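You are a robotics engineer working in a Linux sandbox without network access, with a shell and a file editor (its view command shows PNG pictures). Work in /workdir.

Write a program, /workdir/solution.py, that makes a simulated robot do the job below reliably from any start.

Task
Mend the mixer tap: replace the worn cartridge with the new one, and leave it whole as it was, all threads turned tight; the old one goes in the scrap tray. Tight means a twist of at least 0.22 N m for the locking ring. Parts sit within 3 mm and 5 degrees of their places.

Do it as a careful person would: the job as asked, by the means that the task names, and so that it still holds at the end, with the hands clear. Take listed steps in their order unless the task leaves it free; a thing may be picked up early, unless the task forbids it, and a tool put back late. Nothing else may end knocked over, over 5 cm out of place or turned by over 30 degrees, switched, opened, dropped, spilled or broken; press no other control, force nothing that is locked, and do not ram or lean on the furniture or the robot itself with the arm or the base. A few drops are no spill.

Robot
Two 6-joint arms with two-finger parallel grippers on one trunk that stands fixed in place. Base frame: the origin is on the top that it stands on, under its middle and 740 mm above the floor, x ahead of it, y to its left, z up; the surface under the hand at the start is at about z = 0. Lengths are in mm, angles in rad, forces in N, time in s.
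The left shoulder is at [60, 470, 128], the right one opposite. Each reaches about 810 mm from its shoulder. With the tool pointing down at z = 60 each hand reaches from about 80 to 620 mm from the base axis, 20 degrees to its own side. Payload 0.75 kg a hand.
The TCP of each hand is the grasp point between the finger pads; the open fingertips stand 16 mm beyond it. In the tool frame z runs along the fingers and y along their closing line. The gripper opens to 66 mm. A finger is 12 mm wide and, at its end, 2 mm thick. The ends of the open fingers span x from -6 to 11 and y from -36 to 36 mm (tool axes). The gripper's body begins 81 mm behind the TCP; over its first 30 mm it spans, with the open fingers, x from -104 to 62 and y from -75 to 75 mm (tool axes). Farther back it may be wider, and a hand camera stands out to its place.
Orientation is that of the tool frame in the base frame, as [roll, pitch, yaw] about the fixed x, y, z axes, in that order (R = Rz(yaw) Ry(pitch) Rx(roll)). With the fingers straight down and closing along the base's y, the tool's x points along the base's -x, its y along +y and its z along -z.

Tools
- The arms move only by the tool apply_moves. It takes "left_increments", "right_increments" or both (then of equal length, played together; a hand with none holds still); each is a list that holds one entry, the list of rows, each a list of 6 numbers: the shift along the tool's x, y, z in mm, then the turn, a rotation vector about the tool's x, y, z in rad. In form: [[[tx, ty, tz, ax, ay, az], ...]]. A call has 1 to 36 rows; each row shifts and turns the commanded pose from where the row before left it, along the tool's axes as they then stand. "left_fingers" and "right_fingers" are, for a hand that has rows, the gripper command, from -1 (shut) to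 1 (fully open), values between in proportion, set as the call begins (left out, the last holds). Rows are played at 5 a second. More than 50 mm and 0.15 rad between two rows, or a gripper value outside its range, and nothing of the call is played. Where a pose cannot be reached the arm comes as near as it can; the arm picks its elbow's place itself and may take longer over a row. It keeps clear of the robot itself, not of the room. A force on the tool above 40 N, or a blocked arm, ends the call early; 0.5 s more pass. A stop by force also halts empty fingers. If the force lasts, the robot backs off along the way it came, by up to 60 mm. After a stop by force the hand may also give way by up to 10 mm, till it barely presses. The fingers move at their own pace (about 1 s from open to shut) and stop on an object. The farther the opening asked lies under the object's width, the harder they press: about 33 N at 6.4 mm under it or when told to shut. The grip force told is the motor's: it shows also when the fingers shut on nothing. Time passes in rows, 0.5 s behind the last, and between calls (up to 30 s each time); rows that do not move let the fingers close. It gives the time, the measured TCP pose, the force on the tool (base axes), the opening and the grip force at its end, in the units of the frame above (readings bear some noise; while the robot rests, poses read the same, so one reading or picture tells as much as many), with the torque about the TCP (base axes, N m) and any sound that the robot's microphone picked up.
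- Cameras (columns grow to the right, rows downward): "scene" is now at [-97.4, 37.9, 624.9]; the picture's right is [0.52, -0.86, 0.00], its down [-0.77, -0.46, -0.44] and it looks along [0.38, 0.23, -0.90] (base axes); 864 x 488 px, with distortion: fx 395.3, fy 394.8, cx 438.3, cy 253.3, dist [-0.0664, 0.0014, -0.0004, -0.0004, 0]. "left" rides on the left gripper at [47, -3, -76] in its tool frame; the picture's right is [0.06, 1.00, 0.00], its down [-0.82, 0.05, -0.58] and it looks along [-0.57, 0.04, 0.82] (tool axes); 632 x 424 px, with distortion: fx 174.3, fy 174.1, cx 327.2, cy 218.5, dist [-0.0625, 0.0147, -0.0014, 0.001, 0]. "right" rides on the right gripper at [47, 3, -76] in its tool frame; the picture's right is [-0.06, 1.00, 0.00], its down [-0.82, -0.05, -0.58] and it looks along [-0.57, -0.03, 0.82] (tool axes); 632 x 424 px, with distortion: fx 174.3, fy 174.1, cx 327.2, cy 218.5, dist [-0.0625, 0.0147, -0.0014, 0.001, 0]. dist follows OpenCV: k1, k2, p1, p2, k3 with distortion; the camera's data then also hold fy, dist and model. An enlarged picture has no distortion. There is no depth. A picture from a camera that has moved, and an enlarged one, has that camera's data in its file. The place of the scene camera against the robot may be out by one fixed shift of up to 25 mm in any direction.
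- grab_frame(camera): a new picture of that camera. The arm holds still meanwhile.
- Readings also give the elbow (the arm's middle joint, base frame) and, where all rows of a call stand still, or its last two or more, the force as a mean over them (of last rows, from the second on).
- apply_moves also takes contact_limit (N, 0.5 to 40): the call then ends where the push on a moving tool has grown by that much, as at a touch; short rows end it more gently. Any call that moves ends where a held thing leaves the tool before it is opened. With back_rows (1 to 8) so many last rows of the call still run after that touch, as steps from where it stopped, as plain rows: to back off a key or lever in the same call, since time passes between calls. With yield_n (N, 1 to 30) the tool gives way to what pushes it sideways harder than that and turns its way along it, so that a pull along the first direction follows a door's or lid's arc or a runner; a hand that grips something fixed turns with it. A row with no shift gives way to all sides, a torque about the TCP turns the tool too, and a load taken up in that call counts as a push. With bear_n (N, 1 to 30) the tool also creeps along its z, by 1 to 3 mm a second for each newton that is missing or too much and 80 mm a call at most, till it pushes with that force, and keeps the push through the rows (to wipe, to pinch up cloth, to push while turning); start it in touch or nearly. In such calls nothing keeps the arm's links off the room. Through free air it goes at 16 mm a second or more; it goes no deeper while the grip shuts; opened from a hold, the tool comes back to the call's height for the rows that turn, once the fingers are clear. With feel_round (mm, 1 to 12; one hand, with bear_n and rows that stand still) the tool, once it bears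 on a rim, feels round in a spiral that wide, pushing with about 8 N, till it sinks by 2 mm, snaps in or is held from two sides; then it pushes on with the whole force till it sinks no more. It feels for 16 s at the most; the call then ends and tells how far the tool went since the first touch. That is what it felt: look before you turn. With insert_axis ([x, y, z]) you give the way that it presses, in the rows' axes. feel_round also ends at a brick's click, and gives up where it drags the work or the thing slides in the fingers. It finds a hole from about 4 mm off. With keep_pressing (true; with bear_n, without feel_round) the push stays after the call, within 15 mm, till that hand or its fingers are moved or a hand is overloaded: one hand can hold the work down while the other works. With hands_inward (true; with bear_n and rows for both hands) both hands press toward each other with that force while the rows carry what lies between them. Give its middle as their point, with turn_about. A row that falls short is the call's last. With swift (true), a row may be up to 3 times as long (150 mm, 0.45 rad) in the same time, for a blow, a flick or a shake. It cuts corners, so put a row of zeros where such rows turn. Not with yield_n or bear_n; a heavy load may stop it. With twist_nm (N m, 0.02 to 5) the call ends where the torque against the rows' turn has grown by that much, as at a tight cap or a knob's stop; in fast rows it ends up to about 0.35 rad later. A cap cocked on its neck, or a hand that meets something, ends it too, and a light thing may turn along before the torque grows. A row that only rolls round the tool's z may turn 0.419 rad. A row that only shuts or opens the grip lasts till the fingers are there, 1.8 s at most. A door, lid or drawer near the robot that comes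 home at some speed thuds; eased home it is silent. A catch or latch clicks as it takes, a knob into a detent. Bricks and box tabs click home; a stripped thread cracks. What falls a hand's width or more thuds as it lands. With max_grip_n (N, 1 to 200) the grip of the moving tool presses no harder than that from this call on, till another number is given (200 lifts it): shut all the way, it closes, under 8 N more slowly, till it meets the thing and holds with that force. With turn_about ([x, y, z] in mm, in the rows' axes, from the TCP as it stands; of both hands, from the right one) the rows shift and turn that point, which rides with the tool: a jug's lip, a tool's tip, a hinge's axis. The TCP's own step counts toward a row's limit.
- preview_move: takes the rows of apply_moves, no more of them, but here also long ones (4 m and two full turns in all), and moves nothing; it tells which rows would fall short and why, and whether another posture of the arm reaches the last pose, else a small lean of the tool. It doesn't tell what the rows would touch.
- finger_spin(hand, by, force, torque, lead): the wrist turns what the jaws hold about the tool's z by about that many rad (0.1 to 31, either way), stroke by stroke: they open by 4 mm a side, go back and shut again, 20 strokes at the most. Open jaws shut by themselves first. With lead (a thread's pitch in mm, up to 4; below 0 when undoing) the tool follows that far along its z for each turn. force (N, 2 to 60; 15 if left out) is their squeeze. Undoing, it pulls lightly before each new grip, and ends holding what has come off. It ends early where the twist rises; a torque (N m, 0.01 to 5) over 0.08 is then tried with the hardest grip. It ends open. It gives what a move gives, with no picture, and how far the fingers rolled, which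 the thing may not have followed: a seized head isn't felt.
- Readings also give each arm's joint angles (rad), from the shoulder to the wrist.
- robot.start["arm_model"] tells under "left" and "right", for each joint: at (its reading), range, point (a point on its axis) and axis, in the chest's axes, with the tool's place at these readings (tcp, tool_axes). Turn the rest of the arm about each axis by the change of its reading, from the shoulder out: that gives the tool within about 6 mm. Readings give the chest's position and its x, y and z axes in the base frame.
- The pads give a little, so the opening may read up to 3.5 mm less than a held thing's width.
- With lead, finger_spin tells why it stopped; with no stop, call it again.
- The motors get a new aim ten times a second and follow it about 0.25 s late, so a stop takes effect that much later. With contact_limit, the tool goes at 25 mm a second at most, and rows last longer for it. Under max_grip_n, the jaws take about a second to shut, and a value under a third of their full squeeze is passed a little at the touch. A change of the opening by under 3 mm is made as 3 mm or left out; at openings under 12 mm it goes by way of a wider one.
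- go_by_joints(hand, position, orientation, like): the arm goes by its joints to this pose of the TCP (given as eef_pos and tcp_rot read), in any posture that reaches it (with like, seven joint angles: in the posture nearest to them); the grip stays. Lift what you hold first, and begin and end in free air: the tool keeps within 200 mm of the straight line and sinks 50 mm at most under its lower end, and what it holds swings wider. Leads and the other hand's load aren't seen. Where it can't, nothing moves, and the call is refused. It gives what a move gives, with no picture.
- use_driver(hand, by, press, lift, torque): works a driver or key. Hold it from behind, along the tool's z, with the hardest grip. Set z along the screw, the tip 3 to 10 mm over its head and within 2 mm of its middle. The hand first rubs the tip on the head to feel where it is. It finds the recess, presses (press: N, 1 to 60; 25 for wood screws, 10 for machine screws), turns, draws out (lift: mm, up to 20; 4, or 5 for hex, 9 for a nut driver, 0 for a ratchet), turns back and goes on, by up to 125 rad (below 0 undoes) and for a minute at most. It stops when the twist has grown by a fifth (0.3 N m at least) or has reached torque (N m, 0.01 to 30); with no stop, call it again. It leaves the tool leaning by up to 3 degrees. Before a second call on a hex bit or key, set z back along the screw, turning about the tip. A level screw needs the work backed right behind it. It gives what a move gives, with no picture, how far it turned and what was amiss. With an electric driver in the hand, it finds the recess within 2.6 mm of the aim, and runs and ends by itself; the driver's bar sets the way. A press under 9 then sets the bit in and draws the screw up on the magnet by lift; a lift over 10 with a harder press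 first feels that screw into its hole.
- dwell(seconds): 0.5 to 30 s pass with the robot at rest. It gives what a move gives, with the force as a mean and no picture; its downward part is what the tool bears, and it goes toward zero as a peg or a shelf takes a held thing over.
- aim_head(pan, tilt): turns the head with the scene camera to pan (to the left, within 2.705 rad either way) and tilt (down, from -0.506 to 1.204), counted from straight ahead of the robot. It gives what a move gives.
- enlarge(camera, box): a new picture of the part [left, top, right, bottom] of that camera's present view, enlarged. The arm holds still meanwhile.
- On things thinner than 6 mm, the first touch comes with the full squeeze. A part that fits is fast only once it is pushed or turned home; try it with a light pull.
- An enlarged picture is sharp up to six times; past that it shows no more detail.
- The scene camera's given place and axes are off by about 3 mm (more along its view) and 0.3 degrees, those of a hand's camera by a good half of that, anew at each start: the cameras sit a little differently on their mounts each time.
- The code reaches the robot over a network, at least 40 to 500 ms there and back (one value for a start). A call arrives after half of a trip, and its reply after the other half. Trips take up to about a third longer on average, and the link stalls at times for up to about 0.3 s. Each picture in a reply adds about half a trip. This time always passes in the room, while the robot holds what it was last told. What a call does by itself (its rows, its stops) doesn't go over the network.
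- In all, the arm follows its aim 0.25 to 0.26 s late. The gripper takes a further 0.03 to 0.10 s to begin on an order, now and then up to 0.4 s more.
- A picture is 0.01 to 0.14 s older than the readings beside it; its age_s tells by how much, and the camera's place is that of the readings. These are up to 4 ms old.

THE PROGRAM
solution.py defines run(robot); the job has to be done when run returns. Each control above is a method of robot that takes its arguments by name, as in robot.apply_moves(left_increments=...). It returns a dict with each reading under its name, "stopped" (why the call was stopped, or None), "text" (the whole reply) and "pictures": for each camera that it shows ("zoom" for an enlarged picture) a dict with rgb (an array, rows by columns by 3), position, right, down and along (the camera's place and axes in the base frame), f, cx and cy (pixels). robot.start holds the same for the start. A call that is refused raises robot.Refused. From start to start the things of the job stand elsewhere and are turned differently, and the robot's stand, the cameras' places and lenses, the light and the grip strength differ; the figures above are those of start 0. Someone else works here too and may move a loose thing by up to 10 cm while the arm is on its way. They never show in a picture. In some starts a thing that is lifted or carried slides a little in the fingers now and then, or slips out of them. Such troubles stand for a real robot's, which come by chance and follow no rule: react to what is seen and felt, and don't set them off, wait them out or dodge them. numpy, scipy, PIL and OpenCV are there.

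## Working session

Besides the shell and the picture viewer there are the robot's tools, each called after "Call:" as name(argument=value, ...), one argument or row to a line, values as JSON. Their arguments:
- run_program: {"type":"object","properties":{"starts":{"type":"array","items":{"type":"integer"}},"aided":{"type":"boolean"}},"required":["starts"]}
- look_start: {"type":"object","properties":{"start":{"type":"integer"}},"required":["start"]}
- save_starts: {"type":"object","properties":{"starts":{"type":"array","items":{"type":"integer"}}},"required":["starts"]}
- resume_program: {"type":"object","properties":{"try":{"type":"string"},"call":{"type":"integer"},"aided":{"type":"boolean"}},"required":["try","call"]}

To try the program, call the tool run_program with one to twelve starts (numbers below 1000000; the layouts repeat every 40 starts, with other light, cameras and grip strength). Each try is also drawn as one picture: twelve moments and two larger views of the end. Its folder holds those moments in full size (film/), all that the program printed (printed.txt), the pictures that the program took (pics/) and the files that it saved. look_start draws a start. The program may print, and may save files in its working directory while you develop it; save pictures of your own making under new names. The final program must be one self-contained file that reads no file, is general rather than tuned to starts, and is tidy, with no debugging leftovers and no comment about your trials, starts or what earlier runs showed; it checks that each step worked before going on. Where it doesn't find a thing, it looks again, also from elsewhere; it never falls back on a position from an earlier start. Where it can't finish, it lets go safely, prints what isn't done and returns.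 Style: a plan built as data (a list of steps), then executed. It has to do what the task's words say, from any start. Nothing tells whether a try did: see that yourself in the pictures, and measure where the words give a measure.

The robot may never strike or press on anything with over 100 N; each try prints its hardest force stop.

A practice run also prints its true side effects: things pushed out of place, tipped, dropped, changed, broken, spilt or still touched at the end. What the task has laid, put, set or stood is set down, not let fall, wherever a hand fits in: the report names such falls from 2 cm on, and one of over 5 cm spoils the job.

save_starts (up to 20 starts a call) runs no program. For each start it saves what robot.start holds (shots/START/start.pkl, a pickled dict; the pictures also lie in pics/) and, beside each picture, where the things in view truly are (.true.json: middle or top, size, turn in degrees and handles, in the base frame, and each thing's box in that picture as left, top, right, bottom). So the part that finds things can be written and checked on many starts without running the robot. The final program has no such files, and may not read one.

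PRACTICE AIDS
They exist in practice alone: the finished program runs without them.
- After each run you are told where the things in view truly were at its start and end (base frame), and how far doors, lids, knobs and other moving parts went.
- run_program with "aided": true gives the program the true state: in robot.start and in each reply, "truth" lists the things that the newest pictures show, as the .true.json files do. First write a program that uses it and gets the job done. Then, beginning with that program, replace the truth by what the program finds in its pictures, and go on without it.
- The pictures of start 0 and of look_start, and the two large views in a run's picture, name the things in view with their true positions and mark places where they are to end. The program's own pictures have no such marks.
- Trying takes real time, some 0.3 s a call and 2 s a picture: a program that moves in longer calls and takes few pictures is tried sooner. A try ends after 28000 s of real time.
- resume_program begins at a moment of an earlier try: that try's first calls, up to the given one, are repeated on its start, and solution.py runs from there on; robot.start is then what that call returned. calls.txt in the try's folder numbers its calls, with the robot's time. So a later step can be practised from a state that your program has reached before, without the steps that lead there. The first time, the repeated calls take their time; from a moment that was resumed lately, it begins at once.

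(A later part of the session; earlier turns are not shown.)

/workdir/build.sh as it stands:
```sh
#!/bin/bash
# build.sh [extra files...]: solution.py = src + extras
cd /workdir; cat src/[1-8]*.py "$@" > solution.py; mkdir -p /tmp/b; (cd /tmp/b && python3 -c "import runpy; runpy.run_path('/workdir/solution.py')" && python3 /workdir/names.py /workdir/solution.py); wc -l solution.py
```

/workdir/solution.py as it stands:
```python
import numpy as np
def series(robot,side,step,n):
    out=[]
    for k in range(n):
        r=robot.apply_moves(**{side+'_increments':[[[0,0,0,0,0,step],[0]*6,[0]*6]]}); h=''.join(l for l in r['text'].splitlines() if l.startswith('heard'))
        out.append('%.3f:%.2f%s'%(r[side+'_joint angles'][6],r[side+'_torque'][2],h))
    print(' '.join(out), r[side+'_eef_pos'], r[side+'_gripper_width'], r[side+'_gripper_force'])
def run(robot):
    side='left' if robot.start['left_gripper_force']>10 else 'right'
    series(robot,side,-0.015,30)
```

Call:
resume_program(
  try="064_start345",
  call=360,
)

```text
start 345: the program ran to its end; ended at 492 s after 30 calls; force stops 0; side effects: mx ring is still touched; picture: runs/066_start345/film.png
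truly, at the start (base frame, mm): new cartridge middle [209.0, 85.0, 34.0], turned -120.0 degrees; locking ring middle [80.0, 180.0, 141.0], turned 90.0 degrees; tap lever middle [80.0, 142.0, 177.0], turned 90.0 degrees; tray top [293.0, -45.0, 4.0], turned 112.0 degrees; shelf stud box middle [290.0, -470.0, 14.0], turned 8.0 degrees
truly, at the end (base frame, mm): new cartridge middle [80.0, 180.0, 146.0], turned -90.0 degrees; locking ring middle [80.0, 180.0, 141.0], turned 45.0 degrees; tap lever middle [291.0, 161.0, 23.0], turned 129.0 degrees; worn cartridge middle [292.0, -48.0, 38.0], turned 110.0 degrees; tray top [293.0, -45.0, 4.0], turned 112.0 degrees; leaflet middle [-189.0, 49.0, 133.0], turned 80.0 degrees; shelf stud box middle [290.0, -470.0, 14.0], turned 8.0 degrees; scrap tray middle [293.0, -45.0, 13.0], turned 112.0 degrees
-0.278:-0.26 -0.267:-0.41 -0.255:-0.39 -0.225:-0.21 -0.211:-0.17 -0.192:-0.11 -0.171:-0.09 -0.159:-0.11 -0.147:-0.10 -0.131:-0.13 -0.115:-0.04 -0.096:-0.09 -0.084:-0.10 -0.072:-0.08 -0.051:-0.13 -0.040:-0.11 -0.028:-0.05 -0.012:-0.09 0.010:-0.04 0.023:-0.09 0.035:-0.05 0.045:-0.10 0.070:-0.09 0.082:-0.08 0.094:-0.07 0.106:-0.07 0.127:-0.07 0.140:-0.07 0.152:-0.09 0.178:-0.04 [75.2, 175.4, 145.3] 51.5 28.4
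```

Call:
resume_program(
  try="064_start360",
  call=448,
)

```text
start 360: the program ran to its end; ended at 542 s after 30 calls; force stops 1, the hardest at 40 N; side effects: mx ring is still touched; picture: runs/067_start360/film.png
truly, at the start (base frame, mm): new cartridge middle [401.0, 157.0, 34.0], turned 57.0 degrees; locking ring middle [320.0, 20.0, 141.0], turned -90.0 degrees; tap lever middle [320.0, 58.0, 177.0], turned -90.0 degrees; tray top [227.0, 398.0, 4.0], turned -119.0 degrees; scrap tray middle [227.0, 398.0, 13.0], turned -119.0 degrees; leaflet middle [577.0, 167.0, 133.0], turned -85.0 degrees
truly, at the end (base frame, mm): new cartridge middle [320.0, 20.0, 146.0], turned 90.0 degrees; locking ring middle [320.0, 20.0, 141.0], turned 167.0 degrees; tap lever middle [159.0, 170.0, 23.0], turned -96.0 degrees; worn cartridge middle [225.0, 411.0, 38.0], turned -36.0 degrees; tray top [227.0, 398.0, 4.0], turned -119.0 degrees; leaflet middle [577.0, 167.0, 133.0], turned -85.0 degrees; scrap tray middle [227.0, 398.0, 13.0], turned -119.0 degrees
-0.230:-0.25 -0.227:-0.34 -0.211:-0.43 -0.192:-0.28 -0.166:-0.15 -0.159:-0.28 -0.141:-0.25 -0.124:-0.24 -0.115:-0.21 -0.096:-0.31 -0.089:-0.42 -0.070:-0.30 -0.054:-0.22 -0.028:-0.14 -0.014:-0.10 0.002:-0.03 0.017:-0.07 0.031:-0.06 0.052:-0.06 0.059:-0.07 0.080:-0.10 0.087:-0.10 0.103:-0.09 0.124:-0.10 0.140:-0.07 0.159:-0.07 0.171:-0.05 0.180:-0.05 0.197:-0.09 0.218:-0.09 [322.5, 25.2, 148.5] 51.5 29.3
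```

Call:
resume_program(
  try="064_start362",
  call=342,
)

```text
start 362: the program ran to its end; ended at 436 s after 30 calls; force stops 0; side effects: mx ring is still touched; picture: runs/068_start362/film.png
truly, at the start (base frame, mm): new cartridge middle [186.0, 109.0, 34.0], turned -157.0 degrees; locking ring middle [320.0, 20.0, 141.0], turned -90.0 degrees; tap lever middle [320.0, 58.0, 177.0], turned -90.0 degrees; tray top [257.0, 315.0, 4.0], turned 1.0 degrees; scrap tray middle [257.0, 315.0, 13.0], turned 1.0 degrees; leaflet middle [578.0, 78.0, 133.0], turned -77.0 degrees
truly, at the end (base frame, mm): new cartridge middle [320.0, 20.0, 146.0], turned -90.0 degrees; locking ring middle [320.0, 20.0, 141.0], turned -141.0 degrees; tap lever middle [90.0, 241.0, 23.0], turned -52.0 degrees; worn cartridge middle [247.0, 331.0, 38.0], turned 12.0 degrees; tray top [257.0, 315.0, 4.0], turned 1.0 degrees; leaflet middle [578.0, 78.0, 133.0], turned -77.0 degrees; scrap tray middle [257.0, 315.0, 13.0], turned 1.0 degrees
-0.073:-0.22 -0.070:-0.48 -0.052:-0.43 -0.026:-0.32 -0.007:-0.15 0.012:-0.12 0.035:-0.04 0.049:-0.09 0.061:-0.05 0.075:-0.07 0.093:-0.07 0.106:-0.10 0.120:-0.05 0.140:-0.05 0.152:-0.04 0.166:-0.07 0.178:-0.06 0.195:-0.11 0.209:-0.06 0.229:-0.07 0.243:-0.05 0.257:-0.07 0.269:-0.08 0.288:-0.09 0.300:-0.05 0.319:-0.08 0.333:-0.08 0.347:-0.08 0.360:-0.03 0.375:-0.05 [324.8, 28.5, 144.1] 53.0 32.4
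```

```bash
cd /workdir && rm -rf src_v11 && cp -r src src_v11 && ./build.sh 2>&1 | tail -20; sed -n 1,520p solution.py
```

```text
unused local place in lambda
unused local hinge in route
unused local angle in flank_lines
unused local least in blobs
unused local labels in blobs
unused local camera in misses
unused local view in tinted
unused local pose in tinted
unused local yaw in blindness
unused local margin in bounds
unused local side in genexpr
unused local side in genexpr
unused local turn in in_fingers
unused local poses in colouring
unused local pose in _guesses
unused local near in _guesses
unused local usual in _fit
unused local but in obstacles
unused local plain in scrap_worn
2277 solution.py
"""Replace the worn cartridge of a mixer tap.

Lengths are in mm, angles in rad, forces in N. Poses are 4 x 4 matrices in the base frame.
The frame of a part has its origin in the middle of its foot and z up along its axis.
"""
import copy
from itertools import islice, product

import cv2
import numpy as np
from scipy.ndimage import gaussian_filter, gaussian_filter1d, map_coordinates
from scipy.spatial import cKDTree
from scipy.spatial.transform import Rotation


class Trouble(Exception):
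    """A step cannot go on as planned."""


# ---------------------------------------------------------------- poses

def rotation(vector):
    return cv2.Rodrigues(np.array(vector, float))[0]


def rotation_vector(matrix):
    return cv2.Rodrigues(np.ascontiguousarray(matrix[:3, :3]))[0].ravel()


def frame(position, axes=np.eye(3)):
    pose = np.eye(4)
    pose[:3, :3], pose[:3, 3] = axes, position
    return pose


def upright(position, yaw=0.0):
    return frame(position, rotation([0, 0, yaw]))


def pointing_down(position, yaw):
    """Tool pose with the fingers straight down and the hand camera on the side of yaw."""
    return upright(position, yaw) @ np.diag([1.0, -1.0, -1.0, 1.0])


def raised(pose, height):
    return frame([0, 0, height]) @ pose


def at_height(pose, height):
    return raised(pose, height - pose[2, 3])


def backed(tool, distance):
    """A tool pose drawn back along the fingers."""
    return tool @ frame([0, 0, -distance])


def around(point, reach):
    """Points on a level circle."""
    angles = np.linspace(0, 2 * np.pi, 12, endpoint=False)
    return np.asarray(point) + reach * np.column_stack([np.cos(angles), np.sin(angles), 0 * angles])


def inverse(pose):
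    return frame(-pose[:3, :3].T @ pose[:3, 3], pose[:3, :3].T)


def placed(pose, points):
    return np.asarray(points, float) @ pose[:3, :3].T + pose[:3, 3]


def each_placed(poses, points):
    return points @ poses[:, :3, :3].swapaxes(1, 2) + poses[:, None, :3, 3]


def difference(goal, pose):
    """Shift and turn, in base axes, that lead from pose to goal."""
    return np.r_[goal[:3, 3] - pose[:3, 3], rotation_vector(goal[:3, :3] @ pose[:3, :3].T)]


def yaw_of(pose):
    return np.arctan2(pose[1, 0], pose[0, 0])


def lean_of(pose):
    return np.arccos(np.clip(pose[2, 2], -1, 1))


def wrapped(angle, period=2 * np.pi):
    return (angle + period / 2) % period - period / 2


def length(vectors):
    return np.linalg.norm(vectors, axis=-1)


def unit(vectors):
    return vectors / np.maximum(length(vectors), 1e-9)[..., None]


def span(reach, step):
    return np.arange(-int(reach / step), int(reach / step) + 1) * step


def lattice(*axes):
    return np.stack(np.meshgrid(*axes), -1).reshape(-1, len(axes))


def turns(yaws, pitches, rolls):
    """The rotations for all these angles, in degrees."""
    return Rotation.from_euler("ZYX", lattice(yaws, pitches, rolls), degrees=True).as_matrix()


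# ---------------------------------------------------------------- arms

JOINTS = [0, 1, 3, 4, 5, 6]
STIFFNESS = np.array([90.0, 200, 220, 20, 37, 10])     # of the joints, in N m per rad
DRAG = 6.0                          # the push that the joints' friction feigns on the way down
FINGERTIP = 16.0
TRAVEL = 232.0                      # height of the tool between places
REACH = 530.0                       # how far from its shoulder a hand can point straight down over the tap
CAMERA_PLACE = {"left": [46.4, -2.8, -75.9], "right": [46.4, 2.8, -75.9]}
POST = np.zeros(2)                  # the foot of the head's post
HEAD_AIMS = [(1.1, 1.2), (-1.1, 1.2), (0.1, 1.12)]


class Chain:
    """Kinematics of one arm."""

    def __init__(self, model, chest):
        self.rest = np.array(model["at"])[JOINTS]
        self.points = np.array(model["point"])[JOINTS] + chest
        self.axes = unit(np.array(model["axis"])[JOINTS])
        self.low, self.high = np.array(model["range"])[JOINTS].T
        self.low[2] += 0.30             # nearly stretched, the arm falls short of its aims
        self.low[4], self.high[4] = 0.3, self.high[4] - 0.05
        left, _, right = np.linalg.svd(np.array(model["tool_axes"]).T)
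        self.tool = frame(np.array(model["tcp"]) + chest, left @ right)
        self.shoulder = self.points[0, :2]

    def corrected(self, offsets, lift):
        """The same arm with its joints beyond their readings by offsets, and standing higher by lift."""
        chain = copy.copy(self)
        chain.rest, chain.points, chain.tool = self.rest - offsets, self.points + [0, 0, lift], raised(self.tool, lift)
        return chain

    def forward(self, angles, with_jacobian=False):
        pose, axes, points = np.eye(4), [], []
        for axis, point, angle in zip(self.axes, self.points, angles - self.rest):
            axes.append(pose[:3, :3] @ axis)
            points.append(placed(pose, point))
            turn = rotation(axis * angle)
            pose = pose @ frame(point - turn @ point, turn)
        pose = pose @ self.tool
        if not with_jacobian:
            return pose
        return pose, np.hstack([np.cross(axes, pose[:3, 3] - points), axes]).T

    def solve(self, goal, angles=None):
        """Joint angles for a pose, near the given ones or elbow up; None if there are none."""
        fresh = angles is None
        if fresh:
            x, y = goal[:2, 3] - self.shoulder
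            angles = np.array([np.arctan2(y, x) * self.axes[0, 2], 0, 1.6, 0, 1.54, 0])
            angles[5] = wrapped(yaw_of(goal) - yaw_of(self.forward(angles)))
        for _ in range(40):
            pose, jacobian = self.forward(angles, True)
            error = difference(goal, pose)
            if length(error[:3]) < 0.01 and length(error[3:]) < 1e-4:
                return np.r_[angles[:5], wrapped(angles[5])] if fresh else angles
            step = np.linalg.lstsq(jacobian, error, rcond=None)[0]
            angles = angles + step / max(1.0, np.abs(step).max() / 0.3)
        return None

    def allows(self, angles, margin=0.02):
        return angles is not None and bool(np.all((angles > self.low + margin) & (angles < self.high - margin)))


class Eye:
    """One of the robot's cameras."""

    def __init__(self, robot, side):
        self.robot, self.side = robot, side
        self.wood = None                # the table top's colour in this camera

    def look(self, points=None):
        """A new picture; enlarged around the points if there are any."""
        if points is None:
            view = self.view_of(self.robot.grab_frame(camera=self.side)["pictures"][self.side])
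            self.wood = view.table_colour() if self.wood is None else self.wood
        else:
            if self.wood is None:
                self.look()
            box = View(self.robot.start["pictures"][self.side], self.camera).box_round(points)
            view = self.view_of(self.robot.enlarge(camera=self.side, box=box)["pictures"]["zoom"])
        view.colours = Colours(view.rgb, self.wood)
        return view


class Head(Eye):
    """The scene camera."""

    def __init__(self, robot):
        super().__init__(robot, "scene")
        self.shift = np.zeros(3)        # of its true place from the stated one
        self.stated = stated_pose(robot.start["pictures"]["scene"])

    @property
    def camera(self):
        return frame(self.shift) @ self.stated

    def view_of(self, picture):
        self.stated = stated_pose(picture)
        return View(picture, self.camera)

    def survey(self):
        """Pictures of the whole table, the one straight ahead first."""
        views = []
        for pan, tilt in HEAD_AIMS:
            self.robot.aim_head(pan=pan, tilt=tilt)
            views.insert(0, self.look())
        return views


class Hand(Eye):
    """One arm with its gripper and camera. It corrects for the joints' zero errors and friction."""

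    def __init__(self, robot, side):
        super().__init__(robot, side)
        self.chain = Chain(robot.start["arm_model"][side], np.array(robot.start["chest position"]))
        self.true = self.chain          # where the readings really put the tool
        self.bias = np.zeros(6)         # learnt part of the lead that the command needs
        self._read(robot.start)
        self.command = self.reading
        camera = stated_pose(robot.start["pictures"][side])
        self.stated_mount = frame(CAMERA_PLACE[side], self.reading[:3, :3].T @ camera[:3, :3])
        self.stated_error = frame(camera[:3, 3] - placed(self.reading, CAMERA_PLACE[side]))
        self.mount = self.stated_mount  # the camera in the tool frame
        self.measured = False           # whether the mount has been fitted to pictures
        self.home = pointing_down([300, 0.93 * self.chain.shoulder[1], 326], np.pi)
        self.part = self.held = None    # what it carries, and its pose in the tool frame
        self.girth = 0.0                # how wide that is between the fingers
        self.other = None
        self.hurdle = lambda place: 0   # how much higher than usual a place has to be passed

    # -- state

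    def _read(self, reply):
        roll, pitch, yaw = reply[self.side + "_tcp_rot"]
        axes = rotation([0, 0, yaw]) @ rotation([0, pitch, 0]) @ rotation([roll, 0, 0])
        self.reading = frame(reply[self.side + "_eef_pos"], axes)
        angles = np.array(reply[self.side + "_joint angles"])[JOINTS]
        exact = self.chain.solve(self.reading, angles)
        self.angles = angles if exact is None else exact
        self.force = np.array(reply.get(self.side + "_mean force", reply[self.side + "_force"]))
        self.twist = float(np.array(reply[self.side + "_torque"]) @ axes[:, 2])
        self.width = reply[self.side + "_gripper_width"]
        text = reply.get("text", "")
        self.stopped = reply.get("stopped") or ("out of reach" if "hand out of reach" in text else None)
        self.heard = "".join(line for line in text.splitlines() if line.startswith("heard:"))

    @property
    def tool(self):
        return self.true.forward(self.angles)

    def distance(self, places):
        return length(places[..., :2] - self.chain.shoulder)

    def reaches(self, goal, margin=0.04):
        return self.chain.allows(self.true.solve(goal), margin)

    def yaw_for(self, place, wrist):
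        """The yaw that the tool has over a place when its last joint stands at wrist."""
        x, y = np.asarray(place)[:2] - self.chain.shoulder
        return np.arctan2(y, x) + np.pi + wrist + (self.chain.rest - self.true.rest)[5]

    # -- pictures

    @property
    def camera(self):
        return self.tool @ self.mount

    def view_of(self, picture):
        angles = self.chain.solve(inverse(self.stated_error) @ stated_pose(picture) @ inverse(self.stated_mount), self.angles)
        view = View(picture, None)
        view.angles = self.angles if angles is None else angles
        view.pose = self.true.forward(view.angles) @ self.mount
        view.covered = finger_mask(view, self)
        return view

    def level_by(self, seen):
        """Correct the zero errors of the wrist by a thing on the table that was seen at this pose."""
        tool, jacobian = self.true.forward(self.angles, True)
        offsets = np.linalg.solve(jacobian[3:5, 3:5], np.cross(seen[:3, 2], [0, 0, 1])[:2])
        turned = self.true.corrected(np.r_[0, 0, 0, offsets, 0], 0)
        seen = turned.forward(self.angles) @ inverse(tool) @ seen
        self.true = turned.corrected(np.zeros(6), -seen[2, 3])
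        return at_height(seen, 0)

    # -- moves

    def _rows(self, commands):
        rows, last = [], self.command
        for command in commands:
            step = inverse(last) @ command
            turn = rotation_vector(step)
            parts = int(max(length(step[:3, 3]) / 49, length(turn) / 0.148)) + 1
            for part in range(parts):
                shift = rotation(-turn * part / parts) @ step[:3, 3] / parts
                rows.append(np.r_[shift, turn / parts].tolist())
            last = command
        return rows

    def _play(self, rows, **options):
        """Play rows, rounded as finely as the robot takes them. False if the move was stopped."""
        for first in range(0, len(rows), 36):
            batch = [[round(value, 1 if k < 3 else 4) for k, value in enumerate(row)] for row in rows[first:first + 36]]
            self._read(self.robot.apply_moves(**{self.side + "_increments": [batch]}, **options))
            if self.stopped:
                self.command = self.reading
                return False
            for row in batch:
                self.command = self.command @ frame(row[:3], rotation(row[3:]))
        return True

    def _lead(self, directions, angles):
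        """How far the command must run ahead of joints that move in these directions."""
        load = 0.035 * (self.distance(self.chain.forward(angles)[:3, 3]) - 250)
        friction = np.array([2.5, 11.5 + load, 8, 2, 3.5, 2.5])
        return self.bias + (directions * friction - [0, 6.5 + load, 0, 0, 0, 0]) / 1000

    def _commands(self, path):
        steps = np.diff([self.angles, *path], axis=0)
        return [self.chain.forward(angles + self._lead(np.tanh(step / 0.002), angles))
                for angles, step in zip(path, steps)]

    def follow(self, path):
        """Go through a list of joint angles. False if the move was stopped."""
        before = path[-2] if len(path) > 1 else self.angles
        if not self._play(self._rows(self._commands(path))):
            if self.part is not None and "left the tool" in self.stopped:
                self.feel_hold()
            return False
        self._learn(np.where(np.abs(path[-1] - before) > 0.004, np.sign(path[-1] - before), 0), 0.4)
        return True

    def _lag(self):
        aim = self.chain.solve(self.command, self.angles)
        return self._lead(np.zeros(6), self.angles) if aim is None else aim - self.angles

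    def _learn(self, directions, gain):
        surprise = np.clip(self._lag() - self._lead(directions, self.angles), -0.01, 0.01)
        self.bias = self.bias + gain * np.abs(directions) * surprise

    def _posture(self, pose, wrist=None, near=None, bent=0.16):
        """Joint angles for a pose, with the last one set if it is given. Far out the tool leans to keep the elbow bent."""
        outward = unit(np.r_[pose[:2, 3] - self.chain.shoulder, 0])
        for lean in np.arange(0, 0.6, 0.015):
            angles = self.true.solve(frame(pose[:3, 3], rotation(np.cross(outward, [0, 0, lean])) @ pose[:3, :3]), near)
            if angles is not None and self.chain.allows(np.r_[angles[:5], 0], np.array([0.04, 0.04, bent, 0.04, 0.04, 0])):
                return angles if wrist is None else np.r_[angles[:5], wrist]
        raise Trouble("the %s arm cannot reach there" % self.side)

    def eased(self, pose):
        """A pose that need not be kept exactly, leant far enough for a well bent elbow."""
        return self.true.forward(self._posture(pose, bent=0.25))

    def move(self, goal, step=15):
        """Go straight to a nearby pose. False if the move was stopped."""
        start, path = self.tool, [self.angles]
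        change = difference(goal, start)
        count = int(max(length(change[:3]) / step, length(change[3:]) / 0.12)) + 1
        for share in np.arange(1, count + 1) / count:
            pose = frame(start[:3, 3] + share * change[:3], rotation(share * change[3:]) @ start[:3, :3])
            path.append(self._posture(pose, near=path[-1], bent=0.04))
        return self.follow(path[1:])

    def route(self, goal, height, berth):
        """Joint angles for going up to height, taking the goal's slant, crossing round the camera post and going down."""
        start, wrist, final = self.tool, np.clip(self.angles[5], -3, 3), self.true.solve(goal)
        if not self.chain.allows(final, 0.04):
            final = self._posture(goal, np.clip(wrapped(yaw_of(goal) - self.yaw_for(goal[:2, 3], 0)), -3, 3), bent=0.04)
        here, there = start[:2, 3], goal[:2, 3]
        first, last = (max(height + self.hurdle(end[:2, 3]), end[2, 3]) for end in (start, goal))
        hinge, swing = unit(np.cross(start[:3, 2], goal[:3, 2])), np.arccos(min(start[:3, 2] @ goal[:3, 2], 1))
        poses = [at_height(start, z) for z in spaced(start[2, 3], first, 30)]
        poses += [frame([*here, first], rotation(hinge * angle) @ start[:3, :3]) for angle in spaced(0, swing, 0.12)[:-1]]
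        path = [self._posture(pose, wrist) for pose in poses]
        count = int(max(length(there - here) / 30, abs(last - first) / 30, abs(final[5] - wrist) / 0.135)) + 1
        for share in np.arange(0, count + 1) / count:
            place = here + (there - here) * share
            for centre, room in ((POST, berth), (self.chain.shoulder, 220)):
                ends = min(length(here - centre) + 450 * share, length(there - centre) + 450 * (1 - share), room)
                place = centre + unit(place - centre) * max(length(place - centre), ends)
            pose = frame(np.r_[place, max(first + (last - first) * share, height + self.hurdle(place))], goal[:3, :3])
            path.append(self._posture(pose, wrist + (final[5] - wrist) * share))
        path += [self._posture(at_height(goal, z), final[5]) for z in [last, *spaced(last, goal[2, 3], 25)][:-1]]
        return [angles for angles, after in zip(path, path[1:] + [final]) if np.abs(after - angles).max() > 0.004] + [final]

    def clears_robot(self, path):
        """Whether the hand keeps clear of the robot itself on a path."""
        commands = [self.command, *self._commands(path)[::-(len(path) // 36 + 1)][::-1]]
        places = np.array(commands)[1:, :2, 3]
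        if length(places - POST).min() > 200 and self.distance(places).min() > 260:
            return True
        rows = [np.r_[step[:3, 3], rotation_vector(step)].tolist() for step in np.linalg.inv(commands[:-1]) @ commands[1:]]
        answer = self.robot.preview_move(**{self.side + "_increments": [rows]})["text"]
        return "every row is in reach" in answer or "the other arm" in answer       # which is taken away first

    def way_to(self, goal, height=TRAVEL):
        """A route that keeps clear of the robot itself, or None."""
        try:
            return next(filter(self.clears_robot, (self.route(goal, height, berth) for berth in (170, 230))), None)
        except Trouble:
            return None

    def gets_to(self, goal):
        return self.reaches(goal) and self.reaches(backed(goal, 45)) and self.way_to(goal) is not None

    def _go(self, goal, height):
        if not self.follow(self.way_to(goal, height) or self.route(goal, height, 230)):
            raise Trouble("the %s arm was stopped on its way (%s)" % (self.side, self.stopped))

    def withdraw(self):
        if length((self.home - self.tool)[:3, 3]) > 60:
            self._go(self.home, TRAVEL + 10)

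    def travel(self, goal, height):
        self.other.withdraw()
        self._go(goal, height)

    def _change_to(self, pose):
        """The change of the joint angles that leads to a pose close by."""
        error = difference(pose, self.tool)
        if length(error[:3]) > 35 or length(error[3:]) > 0.35:
            raise Trouble("the %s hand is not where it should be" % self.side)
        return self._posture(pose, near=self.angles, bent=0.04) - self.angles

    def nudge(self, change, learn=True):
        """Ask the joints for one small change, each from the edge of its friction."""
        directions = np.sign(change) * (np.abs(change) > np.array([0.8, 1.2, 1.2, 1.2, 1.2, 3]) / 1000)
        lag, lead, before = self._lag(), self._lead(directions, self.angles), self.angles
        lead = np.where((directions == 0) | (directions * (lag - lead) > 0), lag, lead)
        free = self._play(self._rows([self.chain.forward(before + np.abs(directions) * change + lead)]))
        if free and learn:
            self._learn(directions * ((self.angles - before) * directions > 0.0015), 0.6)
        return free

    def settle(self, goal, across=0.5, along=1.5, tries=8):
        """Bring the fingertips, or the foot of what they carry, exactly to a nearby pose of the tool.

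        The wrist, which moves more finely than the arm, takes up the last of the error.
        """
        tip = frame([0, 0, 8] if self.part is None else self.held[:3, 3])
        for _ in range(tries):
            pose, jacobian = self.true.forward(self.angles, True)
            jacobian[:3] += np.cross(jacobian[3:].T, pose[:3, :3] @ tip[:3, 3]).T
            error = difference(goal @ tip, pose @ tip)
            level = abs(error[2]) < along
            if level and length(error[:2]) < across and length(error[3:]) < 0.015 or self.force[2] > 19:
                break
            change = np.r_[0, 0, 0, np.linalg.solve(jacobian[[0, 1, 5], 3:], error[[0, 1, 5]])]
            if not level or length((error - jacobian @ change)[3:]) > 0.012:
                change = self._change_to(goal)
            if not self.nudge(change):
                raise Trouble("the %s hand met something" % self.side)

    def lower(self, goal, step=2.5, push=7.0, slanting=False):
        """Go down to a pose in small steps, straight or along the fingers. True if the tool met that push on the way."""
        way = goal[:3, 2] / goal[2, 2] if slanting else np.array([0, 0, 1.0])
        for _ in range(int(max(0, self.tool[2, 3] - goal[2, 3]) / step) + 12):
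            left = self.tool[2, 3] - goal[2, 3]
            if left < 0.7:
                return False
            change = self._change_to(frame(way * max(left - step, 0)) @ goal)
            if not self.nudge(change, learn=self.force[2] < DRAG + 3) or self.force[2] > DRAG + push:
                return True
        return True

    def _leaning(self, force):
        """The command under which the tool pushes straight down with this force."""
        change = -force * self.true.forward(self.angles, True)[1][2] * [0, 1, 1, 0, 0, 0] / STIFFNESS / 1000
        return self.chain.forward(self.angles + change + self._lead(np.sign(change), self.angles))

    def press(self, force):
        """Push down; below zero pull up; with zero stop pushing."""
        return self._play(self._rows([self._leaning(force)]))

    def roll(self, angle, force=None, advance=0.0, pace=0.3, **options):
        """Turn about the tool's axis (clockwise from above), pushing with a force and going along the axis."""
        count = int(abs(angle) / pace) + 1
        rows = [] if force is None else self._rows([self._leaning(force)])
        return self._play(rows + [[0, 0, advance / count, 0, 0, angle / count]] * count, **options)

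    def fingers(self, opening):
        self._play(self._rows([self._leaning(0)]), **{self.side + "_fingers": float(np.clip(opening / 33 - 1, -1, 1))})
        return self.width

    def holds(self):
        """Whether the fingers still have the part, and not just the tip of a stem."""
        return self.fingers(0) > 0.7 * self.girth

    def feel_hold(self):
        if not self.holds():
            raise Trouble("the %s slipped out" % self.part.name)


def spaced(start, end, step):
    """Even steps from start, which is left out, to end."""
    count = int(np.ceil(abs(end - start) / step - 0.01))
    return list(np.linspace(start, end, count + 1)[1:])


# ---------------------------------------------------------------- pictures

def stated_pose(picture):
    left, _, right = np.linalg.svd(np.column_stack([picture[axis] for axis in ("right", "down", "along")]))
    return frame(picture["position"], left @ right)
```

```bash
cd /workdir && sed -n 495,732p src/70_job.py; cat src/80_plan.py
```

```text
    def see_fallen(self, hand, part, place):
        """The sighting of a part that lies near a place, or None."""
        self.use(hand)
        hand.fingers(66)
        sighting = Sighting(part, place, 15 if is_perched(place) else 3 if hand is self.hand else 8)
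        for tool in self.over(hand, place, (-2.1, 0, 2.1), 10 if is_perched(place) else 70):
            hand.travel(tool, TRAVEL)
            sighting.add(hand, 45)
        return sighting if len(sighting.views) > 1 and sighting.settle(45) else None

    def sightings(self, part):
        """Sightings of a fallen part, each with the hand that made it. The second hand comes if the first one cannot take it."""
        for place in self.likely_places(part):
            for hand in (hand for hand in (self.hand, self.hand.other) if hand.distance(place) < 590):
                sighting = self.see_fallen(hand, part, place)
                if sighting is None:
                    break
                yield hand, sighting

    def fallen_grip(self, hand, part, pose, pinches, most_lean=4.0):
        """The best grip for a fallen part, with its pinch and the lean with which the part is then put down; or None."""
        floor, middle, found = part.lowest(pose), placed(pose, part.middle), []
        obstacles = self.obstacles(part) if self.tray is None else np.vstack([self.obstacles(part), balls_at(self.tray, RIM_BALLS)])
        gaps = length(obstacles[:, :3] - middle) - obstacles[:, 3]
        obstacles = obstacles[(gaps > 25 * is_perched(middle)) & (gaps < 300) & (obstacles[:, 2] > floor - 15)]
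        obstacles = np.vstack([obstacles, [0, 0, -1e3, 0]])
        for pinch in pinches:
            in_the_way = np.vstack([obstacles, balls_at(pose, pinch.spurs)])
            for tool in pinch.tools[(pose @ pinch.tools)[:, 2, 2] < -np.cos(0.87 if hand is self.hand else 0.35)]:
                grip = pose @ tool
                spare = hand_height(grip, pinch.opening) - floor
                if spare < 1:
                    continue
                landing = part.landing(inverse(tool)) if pinch in part.pinches else raised(pose, -floor)
                lean, height = lean_of(landing), placed(landing, part.middle)[2]
                gap = min(clearance(grip, pinch.opening, in_the_way, SNUG), spare, hand_height(landing @ tool, pinch.opening), 5)
                if gap > 0.5 and lean < most_lean and height < max(LOW_MIDDLE, middle[2] - floor + 1):
                    slant, cramped = np.pi - lean_of(grip), max(260 - hand.distance(backed(grip, 150)[:3, 3]), 0)
                    awkward = 2 * slant + 6 * abs(grip[2, 1]) + 0.3 * cramped + 0.15 * height - 0.4 * pinch.width
                    found.append((gap - 12 * lean - awkward, (grip, pinch, lean)))
        for grip, pinch, lean in best_first(found):
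            start = backed(grip, 55)
            if all(clearance(raised(start, z), 66, obstacles, SNUG) > 5 for z in range(0, 200, 40)):
                if hand.reaches(grip, 0.08) and hand.gets_to(grip) and hand.way_to(start):
                    return grip, pinch, lean
        return None

    def close_in(self, hand, sighting):
        """Go to a fallen part and look again. Gives grip, pinch and lean; None if it is out of reach or not there after all."""
        part = sighting.part
        for _ in range(3):
            pose = sighting.pose
            hold = self.fallen_grip(hand, part, pose, part.pinches) or self.fallen_grip(hand, part, pose, part.makeshifts)
            if hold is None:
                break
            grip, pinch, lean = hold
            hand.travel(backed(grip, 55), TRAVEL)
            sighting.place = np.r_[placed(pose, part.middle)[:2], sighting.place[2]]
            sighting.add(hand, 20)
            if not sighting.settle(20):
                break
            if part.alike(sighting.pose[:3, :3], pose[:3, :3]):
                point = placed(grip, [0, 0, pinch.short])
                return frame(placed(sighting.pose @ inverse(pose), point) - point) @ grip, pinch, lean
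        return None

    def turn_over(self, hand, sighting):
        """Take a fallen part and put it down on its foot, or else so that it lies better. False if it is out of reach."""
        hold = self.close_in(hand, sighting)
        if hold is None:
            return False
        part, pose, (grip, pinch, lean) = sighting.part, sighting.pose, hold
        hand.fingers(pinch.opening)
        hand.move(backed(grip, 45))
        hand.settle(backed(grip, 40), 1.0)
        if not hand.lower(grip, 3, slanting=True):
            hand.settle(grip, 1.0)
        hand.press(0)
        hand.part, hand.held, hand.girth = part, inverse(hand.tool) @ pose, pinch.width - 2
        hand.feel_hold()
        if is_perched(sighting.place):
            hand.move(raised(hand.tool, 40), 3)
        else:
            hand.move(raised(hand.tool, 10), 3)
            hand.move(backed(hand.tool, 50))
        as_it_lay = frame([0, 0, pose[2, 3] - part.lowest(pose)], pose[:3, :3])
        self.put_aside(hand, [self.hand, hand], part.landing(hand.held, lean) if pinch in part.pinches else as_it_lay)
        return True

    def stand_up(self, part):
        """Find a fallen part and handle it till it is seen to stand on its foot. The worn cartridge may also lie in the tray."""
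        for _ in range(7):
            for hand, sighting in self.sightings(part):
                pose = sighting.pose
                if pose[2, 2] > 0.97 and not is_perched(sighting.place):
                    self.places[part] = upright([*pose[:2, 3], sighting.place[2] - MIDDLE], yaw_of(pose))
                    if self.can_take(hand, part):
                        return self.fallen.remove(part)
                if part is WORN and self.is_scrapped(pose):
                    self.places[part] = pose
                    return self.fallen.remove(part)
                if self.turn_over(hand, sighting):
                    break
            else:
                raise Trouble("the %s has fallen where it cannot be seen or reached" % part.name)
        raise Trouble("the %s does not stay on its foot" % part.name)

    # -- the steps of the plan

    def find_tap(self):
        views = self.head.survey()
        self.tap, score = max(map(find_block, views), key=lambda sighting: sighting[1])
        if score < 0.85:
            raise Trouble("the tap is not in sight")
        hub = placed(self.tap, [0, 0, HUB_TOP])
        close = self.head.look(around(hub, 70))
        mark = find_mark(close, hub, 70)
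        if mark is not None:
            self.tap = at_height(mark_pose(close, mark, HUB_TOP), 0)
        able = [hand for hand in self.hands if hand.distance(hub) <= max(REACH + 20, hand.other.distance(hub))]
        goal = self.tray if self.see_tray(views) else self.tap
        self.hand = min(able, key=lambda hand: hand.distance(goal[:3, 3]))

    def calibrate(self):
        self.finish()
        hand, calibration, overviews = self.hand, Calibration(self.hand), self.head.survey()
        calibration.origin = self.tap
        for wrist, aside, height in [(0, 0, 255), (-2.1, 20, 236), (0, 20, 236), (2.1, 20, 236),
                                     (1, 0, 250), (-1, 10, 250), (2.8, 0, 240)]:
            middle = calibration.tap[:3, 3]
            yaw = hand.yaw_for(middle, wrist)
            hand.travel(pointing_down(middle + rotation([0, 0, yaw]) @ [-aside / 2, aside, height], yaw), height)
            if not calibration.fingers:
                calibration.add_fingers(hand.look())
            calibration.add_tap(hand.look(np.vstack([around(middle + [0, 0, BLOCK_TOP], 105), around(middle + [0, 0, HUB_TOP], 30)])))
            if calibration.agreeing() >= 4:
                break
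        else:
            raise Trouble("the pictures of the tap do not agree")
        if hand.distance(calibration.tap[:3, 3]) > max(REACH, hand.other.distance(calibration.tap[:3, 3])):
            self.hand = hand.other
            raise Trouble("the tap is too far for the %s arm" % hand.side)
        self.head.shift = calibration.tap[:3, 3] - self.tap[:3, 3]
        for view in overviews:
            view.pose = frame(self.head.shift) @ view.pose
        self.tap = calibration.tap
        self.table = Table(overviews, self.tap, self.hands)
        hand.hurdle = hand.other.hurdle = self.table.hurdle

    def find_new(self):
        pose = self.spot(self.hand, NEW, self.tap, 260)
        if pose is None:
            self.search(self.hand, NEW)
        else:
            self.places[NEW] = pose

    def find_tray(self):
        if self.tray is not None or self.see_tray(self.head.survey()):
            return
        for place in around(self.tap[:3, 3], 200)[::2]:
            for tool in self.over(self.hand, place, (0,)):
                self.hand.travel(tool, TRAVEL)
                if self.see_tray_under(self.hand):
                    return
        raise Trouble("the scrap tray is not in sight")

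    def remove(self, part):
        if self.is_on_tap(part):
            self.take_off(part)
        elif part in self.fallen:
            self.stand_up(part)
        if self.hand.part is part:
            self.put_aside(self.hand, [self.hand])

    def scrap_worn(self):
        for _ in range(5):
            if WORN in self.fallen and not self.is_on_tap(WORN):
                self.stand_up(WORN)
                if self.is_scrapped(self.places[WORN]):
                    return
            plain = inverse(WORN.grip_at(np.eye(4), 0))
            able = [hand for hand in (self.hand, self.hand.other) if self.stance(hand, WORN, plain, self.tray_places()) is not None]
            if not able:
                raise Trouble("the scrap tray cannot be reached")
            hand = able[0]
            self.fetch(hand, WORN)
            pose = self.stance(hand, WORN, hand.held, self.tray_places())
            if pose is None:
                raise Trouble("the scrap tray cannot be reached in this grip")
            self.carry(hand, raised(pose, 45))
            if not self.see_tray_under(hand):
                hand.move(at_height(hand.tool, TRAVEL - 10))
                if not self.see_tray_under(hand):
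                    self.see_tray(self.head.survey())
            elif self.in_tray(pose[:3, 3], 32):
                self.set_down(hand, pose)
                self.see_tray_under(hand)
                if self.is_scrapped(self.places[WORN]):
                    return
        raise Trouble("the worn cartridge is not in the scrap tray")

    def fit_new(self):
        hand = self.hand
        if self.is_on_tap(NEW) and self.is_seated(NEW, 4.5):
            return
        tool = self.bring_over(NEW)
        hand.lower(raised(tool, 1), 2, 10)
        self.push(7)
        if hand.tool[2, 3] > tool[2, 3] + 5.5:
            raise Trouble("the new cartridge does not go in")
        self.leave_on_tap(NEW, 4.5)

    def fit_ring(self):
        hand = self.hand
        if self.is_on_tap(RING) and self.is_seated(RING, 1.5):
            rise = self.grip_on_tap(RING, STROKE)
        else:
            tool, rise = self.bring_over(RING), THREAD
            hand.lower(tool, 2.5, 6)
            if hand.tool[2, 3] > tool[2, 3] + THREAD + 4:
                raise Trouble("the locking ring does not go over the cartridge")
            hand.part = None
            del self.places[RING]
        self.tighten(rise)
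        self.leave_on_tap(RING, 1.5)

    def fit_lever(self):
        tool = self.bring_over(LEVER)
        self.hand.lower(raised(tool, 2), 2.5, 10)
        if not self.push(33):
            raise Trouble("the lever does not snap on")
        self.leave_on_tap(LEVER, 2)

    def finish(self):
        for hand in self.hands:
            hand.withdraw()


PLAN = [
    ("find the tap", Job.find_tap),
    ("measure the arm against the tap", Job.calibrate),
    ("find the new cartridge", Job.find_new),
    ("find the scrap tray", Job.find_tray),
    ("pull the lever off and put it aside", Job.remove, LEVER),
    ("unscrew the locking ring and put it aside", Job.remove, RING),
    ("pull the worn cartridge out and put it in the scrap tray", Job.scrap_worn),
    ("put the new cartridge in", Job.fit_new),
    ("screw the locking ring tight", Job.fit_ring),
    ("push the lever on", Job.fit_lever),
    ("take the hands away", Job.finish),
]
ATTEMPTS = 4


def attempt(robot, action, *arguments):
    """Do an action. False, with the reason printed, if it ran into trouble."""
    try:
        action(*arguments)
        return True
    except (Trouble, robot.Refused, ValueError) as trouble:
        print("Trouble: %s." % trouble)
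        return False


def run(robot):
    job = Job(robot)
    for number, (_, step, *arguments) in enumerate(PLAN):
        for _ in range(ATTEMPTS):
            if attempt(robot, step, job, *arguments):
                break
            attempt(robot, job.free_hands)
        else:
            attempt(robot, job.free_hands)
            attempt(robot, job.finish)
            print("Not done: %s." % "; ".join(name for name, *_ in PLAN[number:]))
            return
    print("The tap is mended.")
```

```bash
cd /workdir && grep -nE "open\(|pickle|truth|import os|np\.load|imread|imwrite" solution.py; grep -n "print(" solution.py; md5sum solution.py; cp solution.py /workdir/final_v11.py
```

```text
2261:        print("Trouble: %s." % trouble)
2275:            print("Not done: %s." % "; ".join(name for name, *_ in PLAN[number:]))
2277:    print("The tap is mended.")
d8a99e485f88e783b24815ea81824693  solution.py
```

Call:
run_program(
  starts=[28,29,30,31,32,33],
)

```text
start 28: the program ran to its end; ended at 519 s after 443 calls; force stops 0; side effects: none; picture: runs/069_start28/film.png
truly, at the start (base frame, mm): new cartridge middle [292.0, 287.0, 34.0], turned 139.0 degrees; locking ring middle [320.0, 20.0, 141.0], turned -90.0 degrees; tap lever middle [320.0, 58.0, 177.0], turned -90.0 degrees; tray top [168.0, 140.0, 4.0], turned -171.0 degrees; scrap tray middle [168.0, 140.0, 13.0], turned -171.0 degrees
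truly, at the end (base frame, mm): locking ring middle [320.0, 20.0, 141.0], turned 172.0 degrees; tap lever middle [320.0, 58.0, 177.0], turned -90.0 degrees; worn cartridge middle [175.0, 152.0, 38.0], turned -97.0 degrees; tray top [168.0, 140.0, 4.0], turned -171.0 degrees; shelf stud box middle [110.0, 670.0, 14.0], turned -172.0 degrees
The tap is mended.

start 29: the program ran to its end; ended at 614 s after 447 calls; force stops 1, the hardest at 40 N; side effects: none; picture: runs/069_start29/film.png
truly, at the start (base frame, mm): new cartridge middle [175.0, 305.0, 34.0], turned -11.0 degrees; locking ring middle [320.0, 20.0, 141.0], turned -90.0 degrees; tap lever middle [320.0, 58.0, 177.0], turned -90.0 degrees; tray top [365.0, 255.0, 4.0], turned -99.0 degrees; scrap tray middle [365.0, 255.0, 13.0], turned -99.0 degrees
truly, at the end (base frame, mm): locking ring middle [320.0, 20.0, 141.0], turned -169.0 degrees; tap lever middle [320.0, 58.0, 177.0], turned -90.0 degrees; worn cartridge middle [369.0, 289.0, 38.0], turned -27.0 degrees; tray top [365.0, 255.0, 4.0], turned -99.0 degrees; scrap tray middle [365.0, 255.0, 13.0], turned -99.0 degrees; shelf stud box middle [110.0, 670.0, 14.0], turned -172.0 degrees
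The tap is mended.

start 30: the program ran to its end; ended at 495 s after 426 calls; force stops 0; side effects: none; picture: runs/069_start30/film.png
truly, at the start (base frame, mm): new cartridge middle [181.0, 57.0, 34.0], turned 123.0 degrees; locking ring middle [320.0, 20.0, 141.0], turned -90.0 degrees; tap lever middle [320.0, 58.0, 177.0], turned -90.0 degrees; tray top [334.0, 379.0, 4.0], turned -97.0 degrees; scrap tray middle [334.0, 379.0, 13.0], turned -97.0 degrees; leaflet middle [562.0, 127.0, 133.0], turned -94.0 degrees
truly, at the end (base frame, mm): new cartridge middle [321.0, 20.0, 146.0], turned -91.0 degrees; locking ring middle [320.0, 20.0, 141.0], turned -148.0 degrees; tap lever middle [320.0, 58.0, 177.0], turned -90.0 degrees; worn cartridge middle [341.0, 380.0, 38.0], turned -42.0 degrees; tray top [334.0, 379.0, 4.0], turned -97.0 degrees; scrap tray middle [334.0, 379.0, 13.0], turned -97.0 degrees; shelf stud box middle [110.0, 670.0, 14.0], turned -172.0 degrees
The tap is mended.

start 31: the program ran to its end; ended at 543 s after 501 calls; force stops 0; side effects: none; picture: runs/069_start31/film.png
truly, at the start (base frame, mm): new cartridge middle [248.0, -133.0, 34.0], turned -13.0 degrees; locking ring middle [130.0, 130.0, 141.0], turned 90.0 degrees; tap lever middle [130.0, 92.0, 177.0], turned 90.0 degrees; tray top [4.0, -167.0, 4.0], turned 96.0 degrees; shelf stud box middle [340.0, -520.0, 14.0], turned 8.0 degrees
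truly, at the end (base frame, mm): new cartridge middle [129.0, 131.0, 146.0], turned 90.0 degrees; locking ring middle [130.0, 130.0, 141.0], turned 24.0 degrees; tap lever middle [130.0, 92.0, 177.0], turned 90.0 degrees; worn cartridge middle [20.0, -184.0, 38.0], turned -171.0 degrees; tray top [4.0, -167.0, 4.0], turned 96.0 degrees; shelf stud box middle [340.0, -520.0, 14.0], turned 8.0 degrees
The tap is mended.

start 32: the program ran to its end; ended at 673 s after 474 calls; force stops 0; side effects: none; picture: runs/069_start32/film.png
truly, at the start (base frame, mm): new cartridge middle [216.0, 57.0, 34.0], turned 115.0 degrees; locking ring middle [80.0, 180.0, 141.0], turned 90.0 degrees; tap lever middle [80.0, 142.0, 177.0], turned 90.0 degrees; tray top [92.0, -143.0, 4.0], turned 156.0 degrees; shelf stud box middle [290.0, -470.0, 14.0], turned 8.0 degrees
truly, at the end (base frame, mm): new cartridge middle [81.0, 180.0, 146.0], turned 90.0 degrees; locking ring middle [80.0, 180.0, 141.0], turned 27.0 degrees; tap lever middle [80.0, 142.0, 177.0], turned 89.0 degrees; worn cartridge middle [106.0, -149.0, 38.0], turned -95.0 degrees; tray top [92.0, -143.0, 4.0], turned 156.0 degrees; shelf stud box middle [290.0, -470.0, 14.0], turned 8.0 degrees
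The tap is mended.

start 33: the program ran to its end; ended at 637 s after 446 calls; force stops 0; side effects: none; picture: runs/069_start33/film.png
truly, at the start (base frame, mm): new cartridge middle [202.0, -15.0, 34.0], turned 86.0 degrees; locking ring middle [320.0, 20.0, 141.0], turned -90.0 degrees; tap lever middle [320.0, 58.0, 177.0], turned -90.0 degrees; tray top [193.0, 198.0, 4.0], turned -33.0 degrees; scrap tray middle [193.0, 198.0, 13.0], turned -33.0 degrees
truly, at the end (base frame, mm): new cartridge middle [319.0, 20.0, 146.0], turned -90.0 degrees; locking ring middle [320.0, 20.0, 141.0], turned -167.0 degrees; tap lever middle [320.0, 58.0, 177.0], turned -90.0 degrees; worn cartridge middle [200.0, 195.0, 38.0], turned -83.0 degrees; tray top [193.0, 197.0, 4.0], turned -33.0 degrees; scrap tray middle [193.0, 197.0, 13.0], turned -33.0 degrees; shelf stud box middle [110.0, 670.0, 14.0], turned -172.0 degrees
The tap is mended.
```

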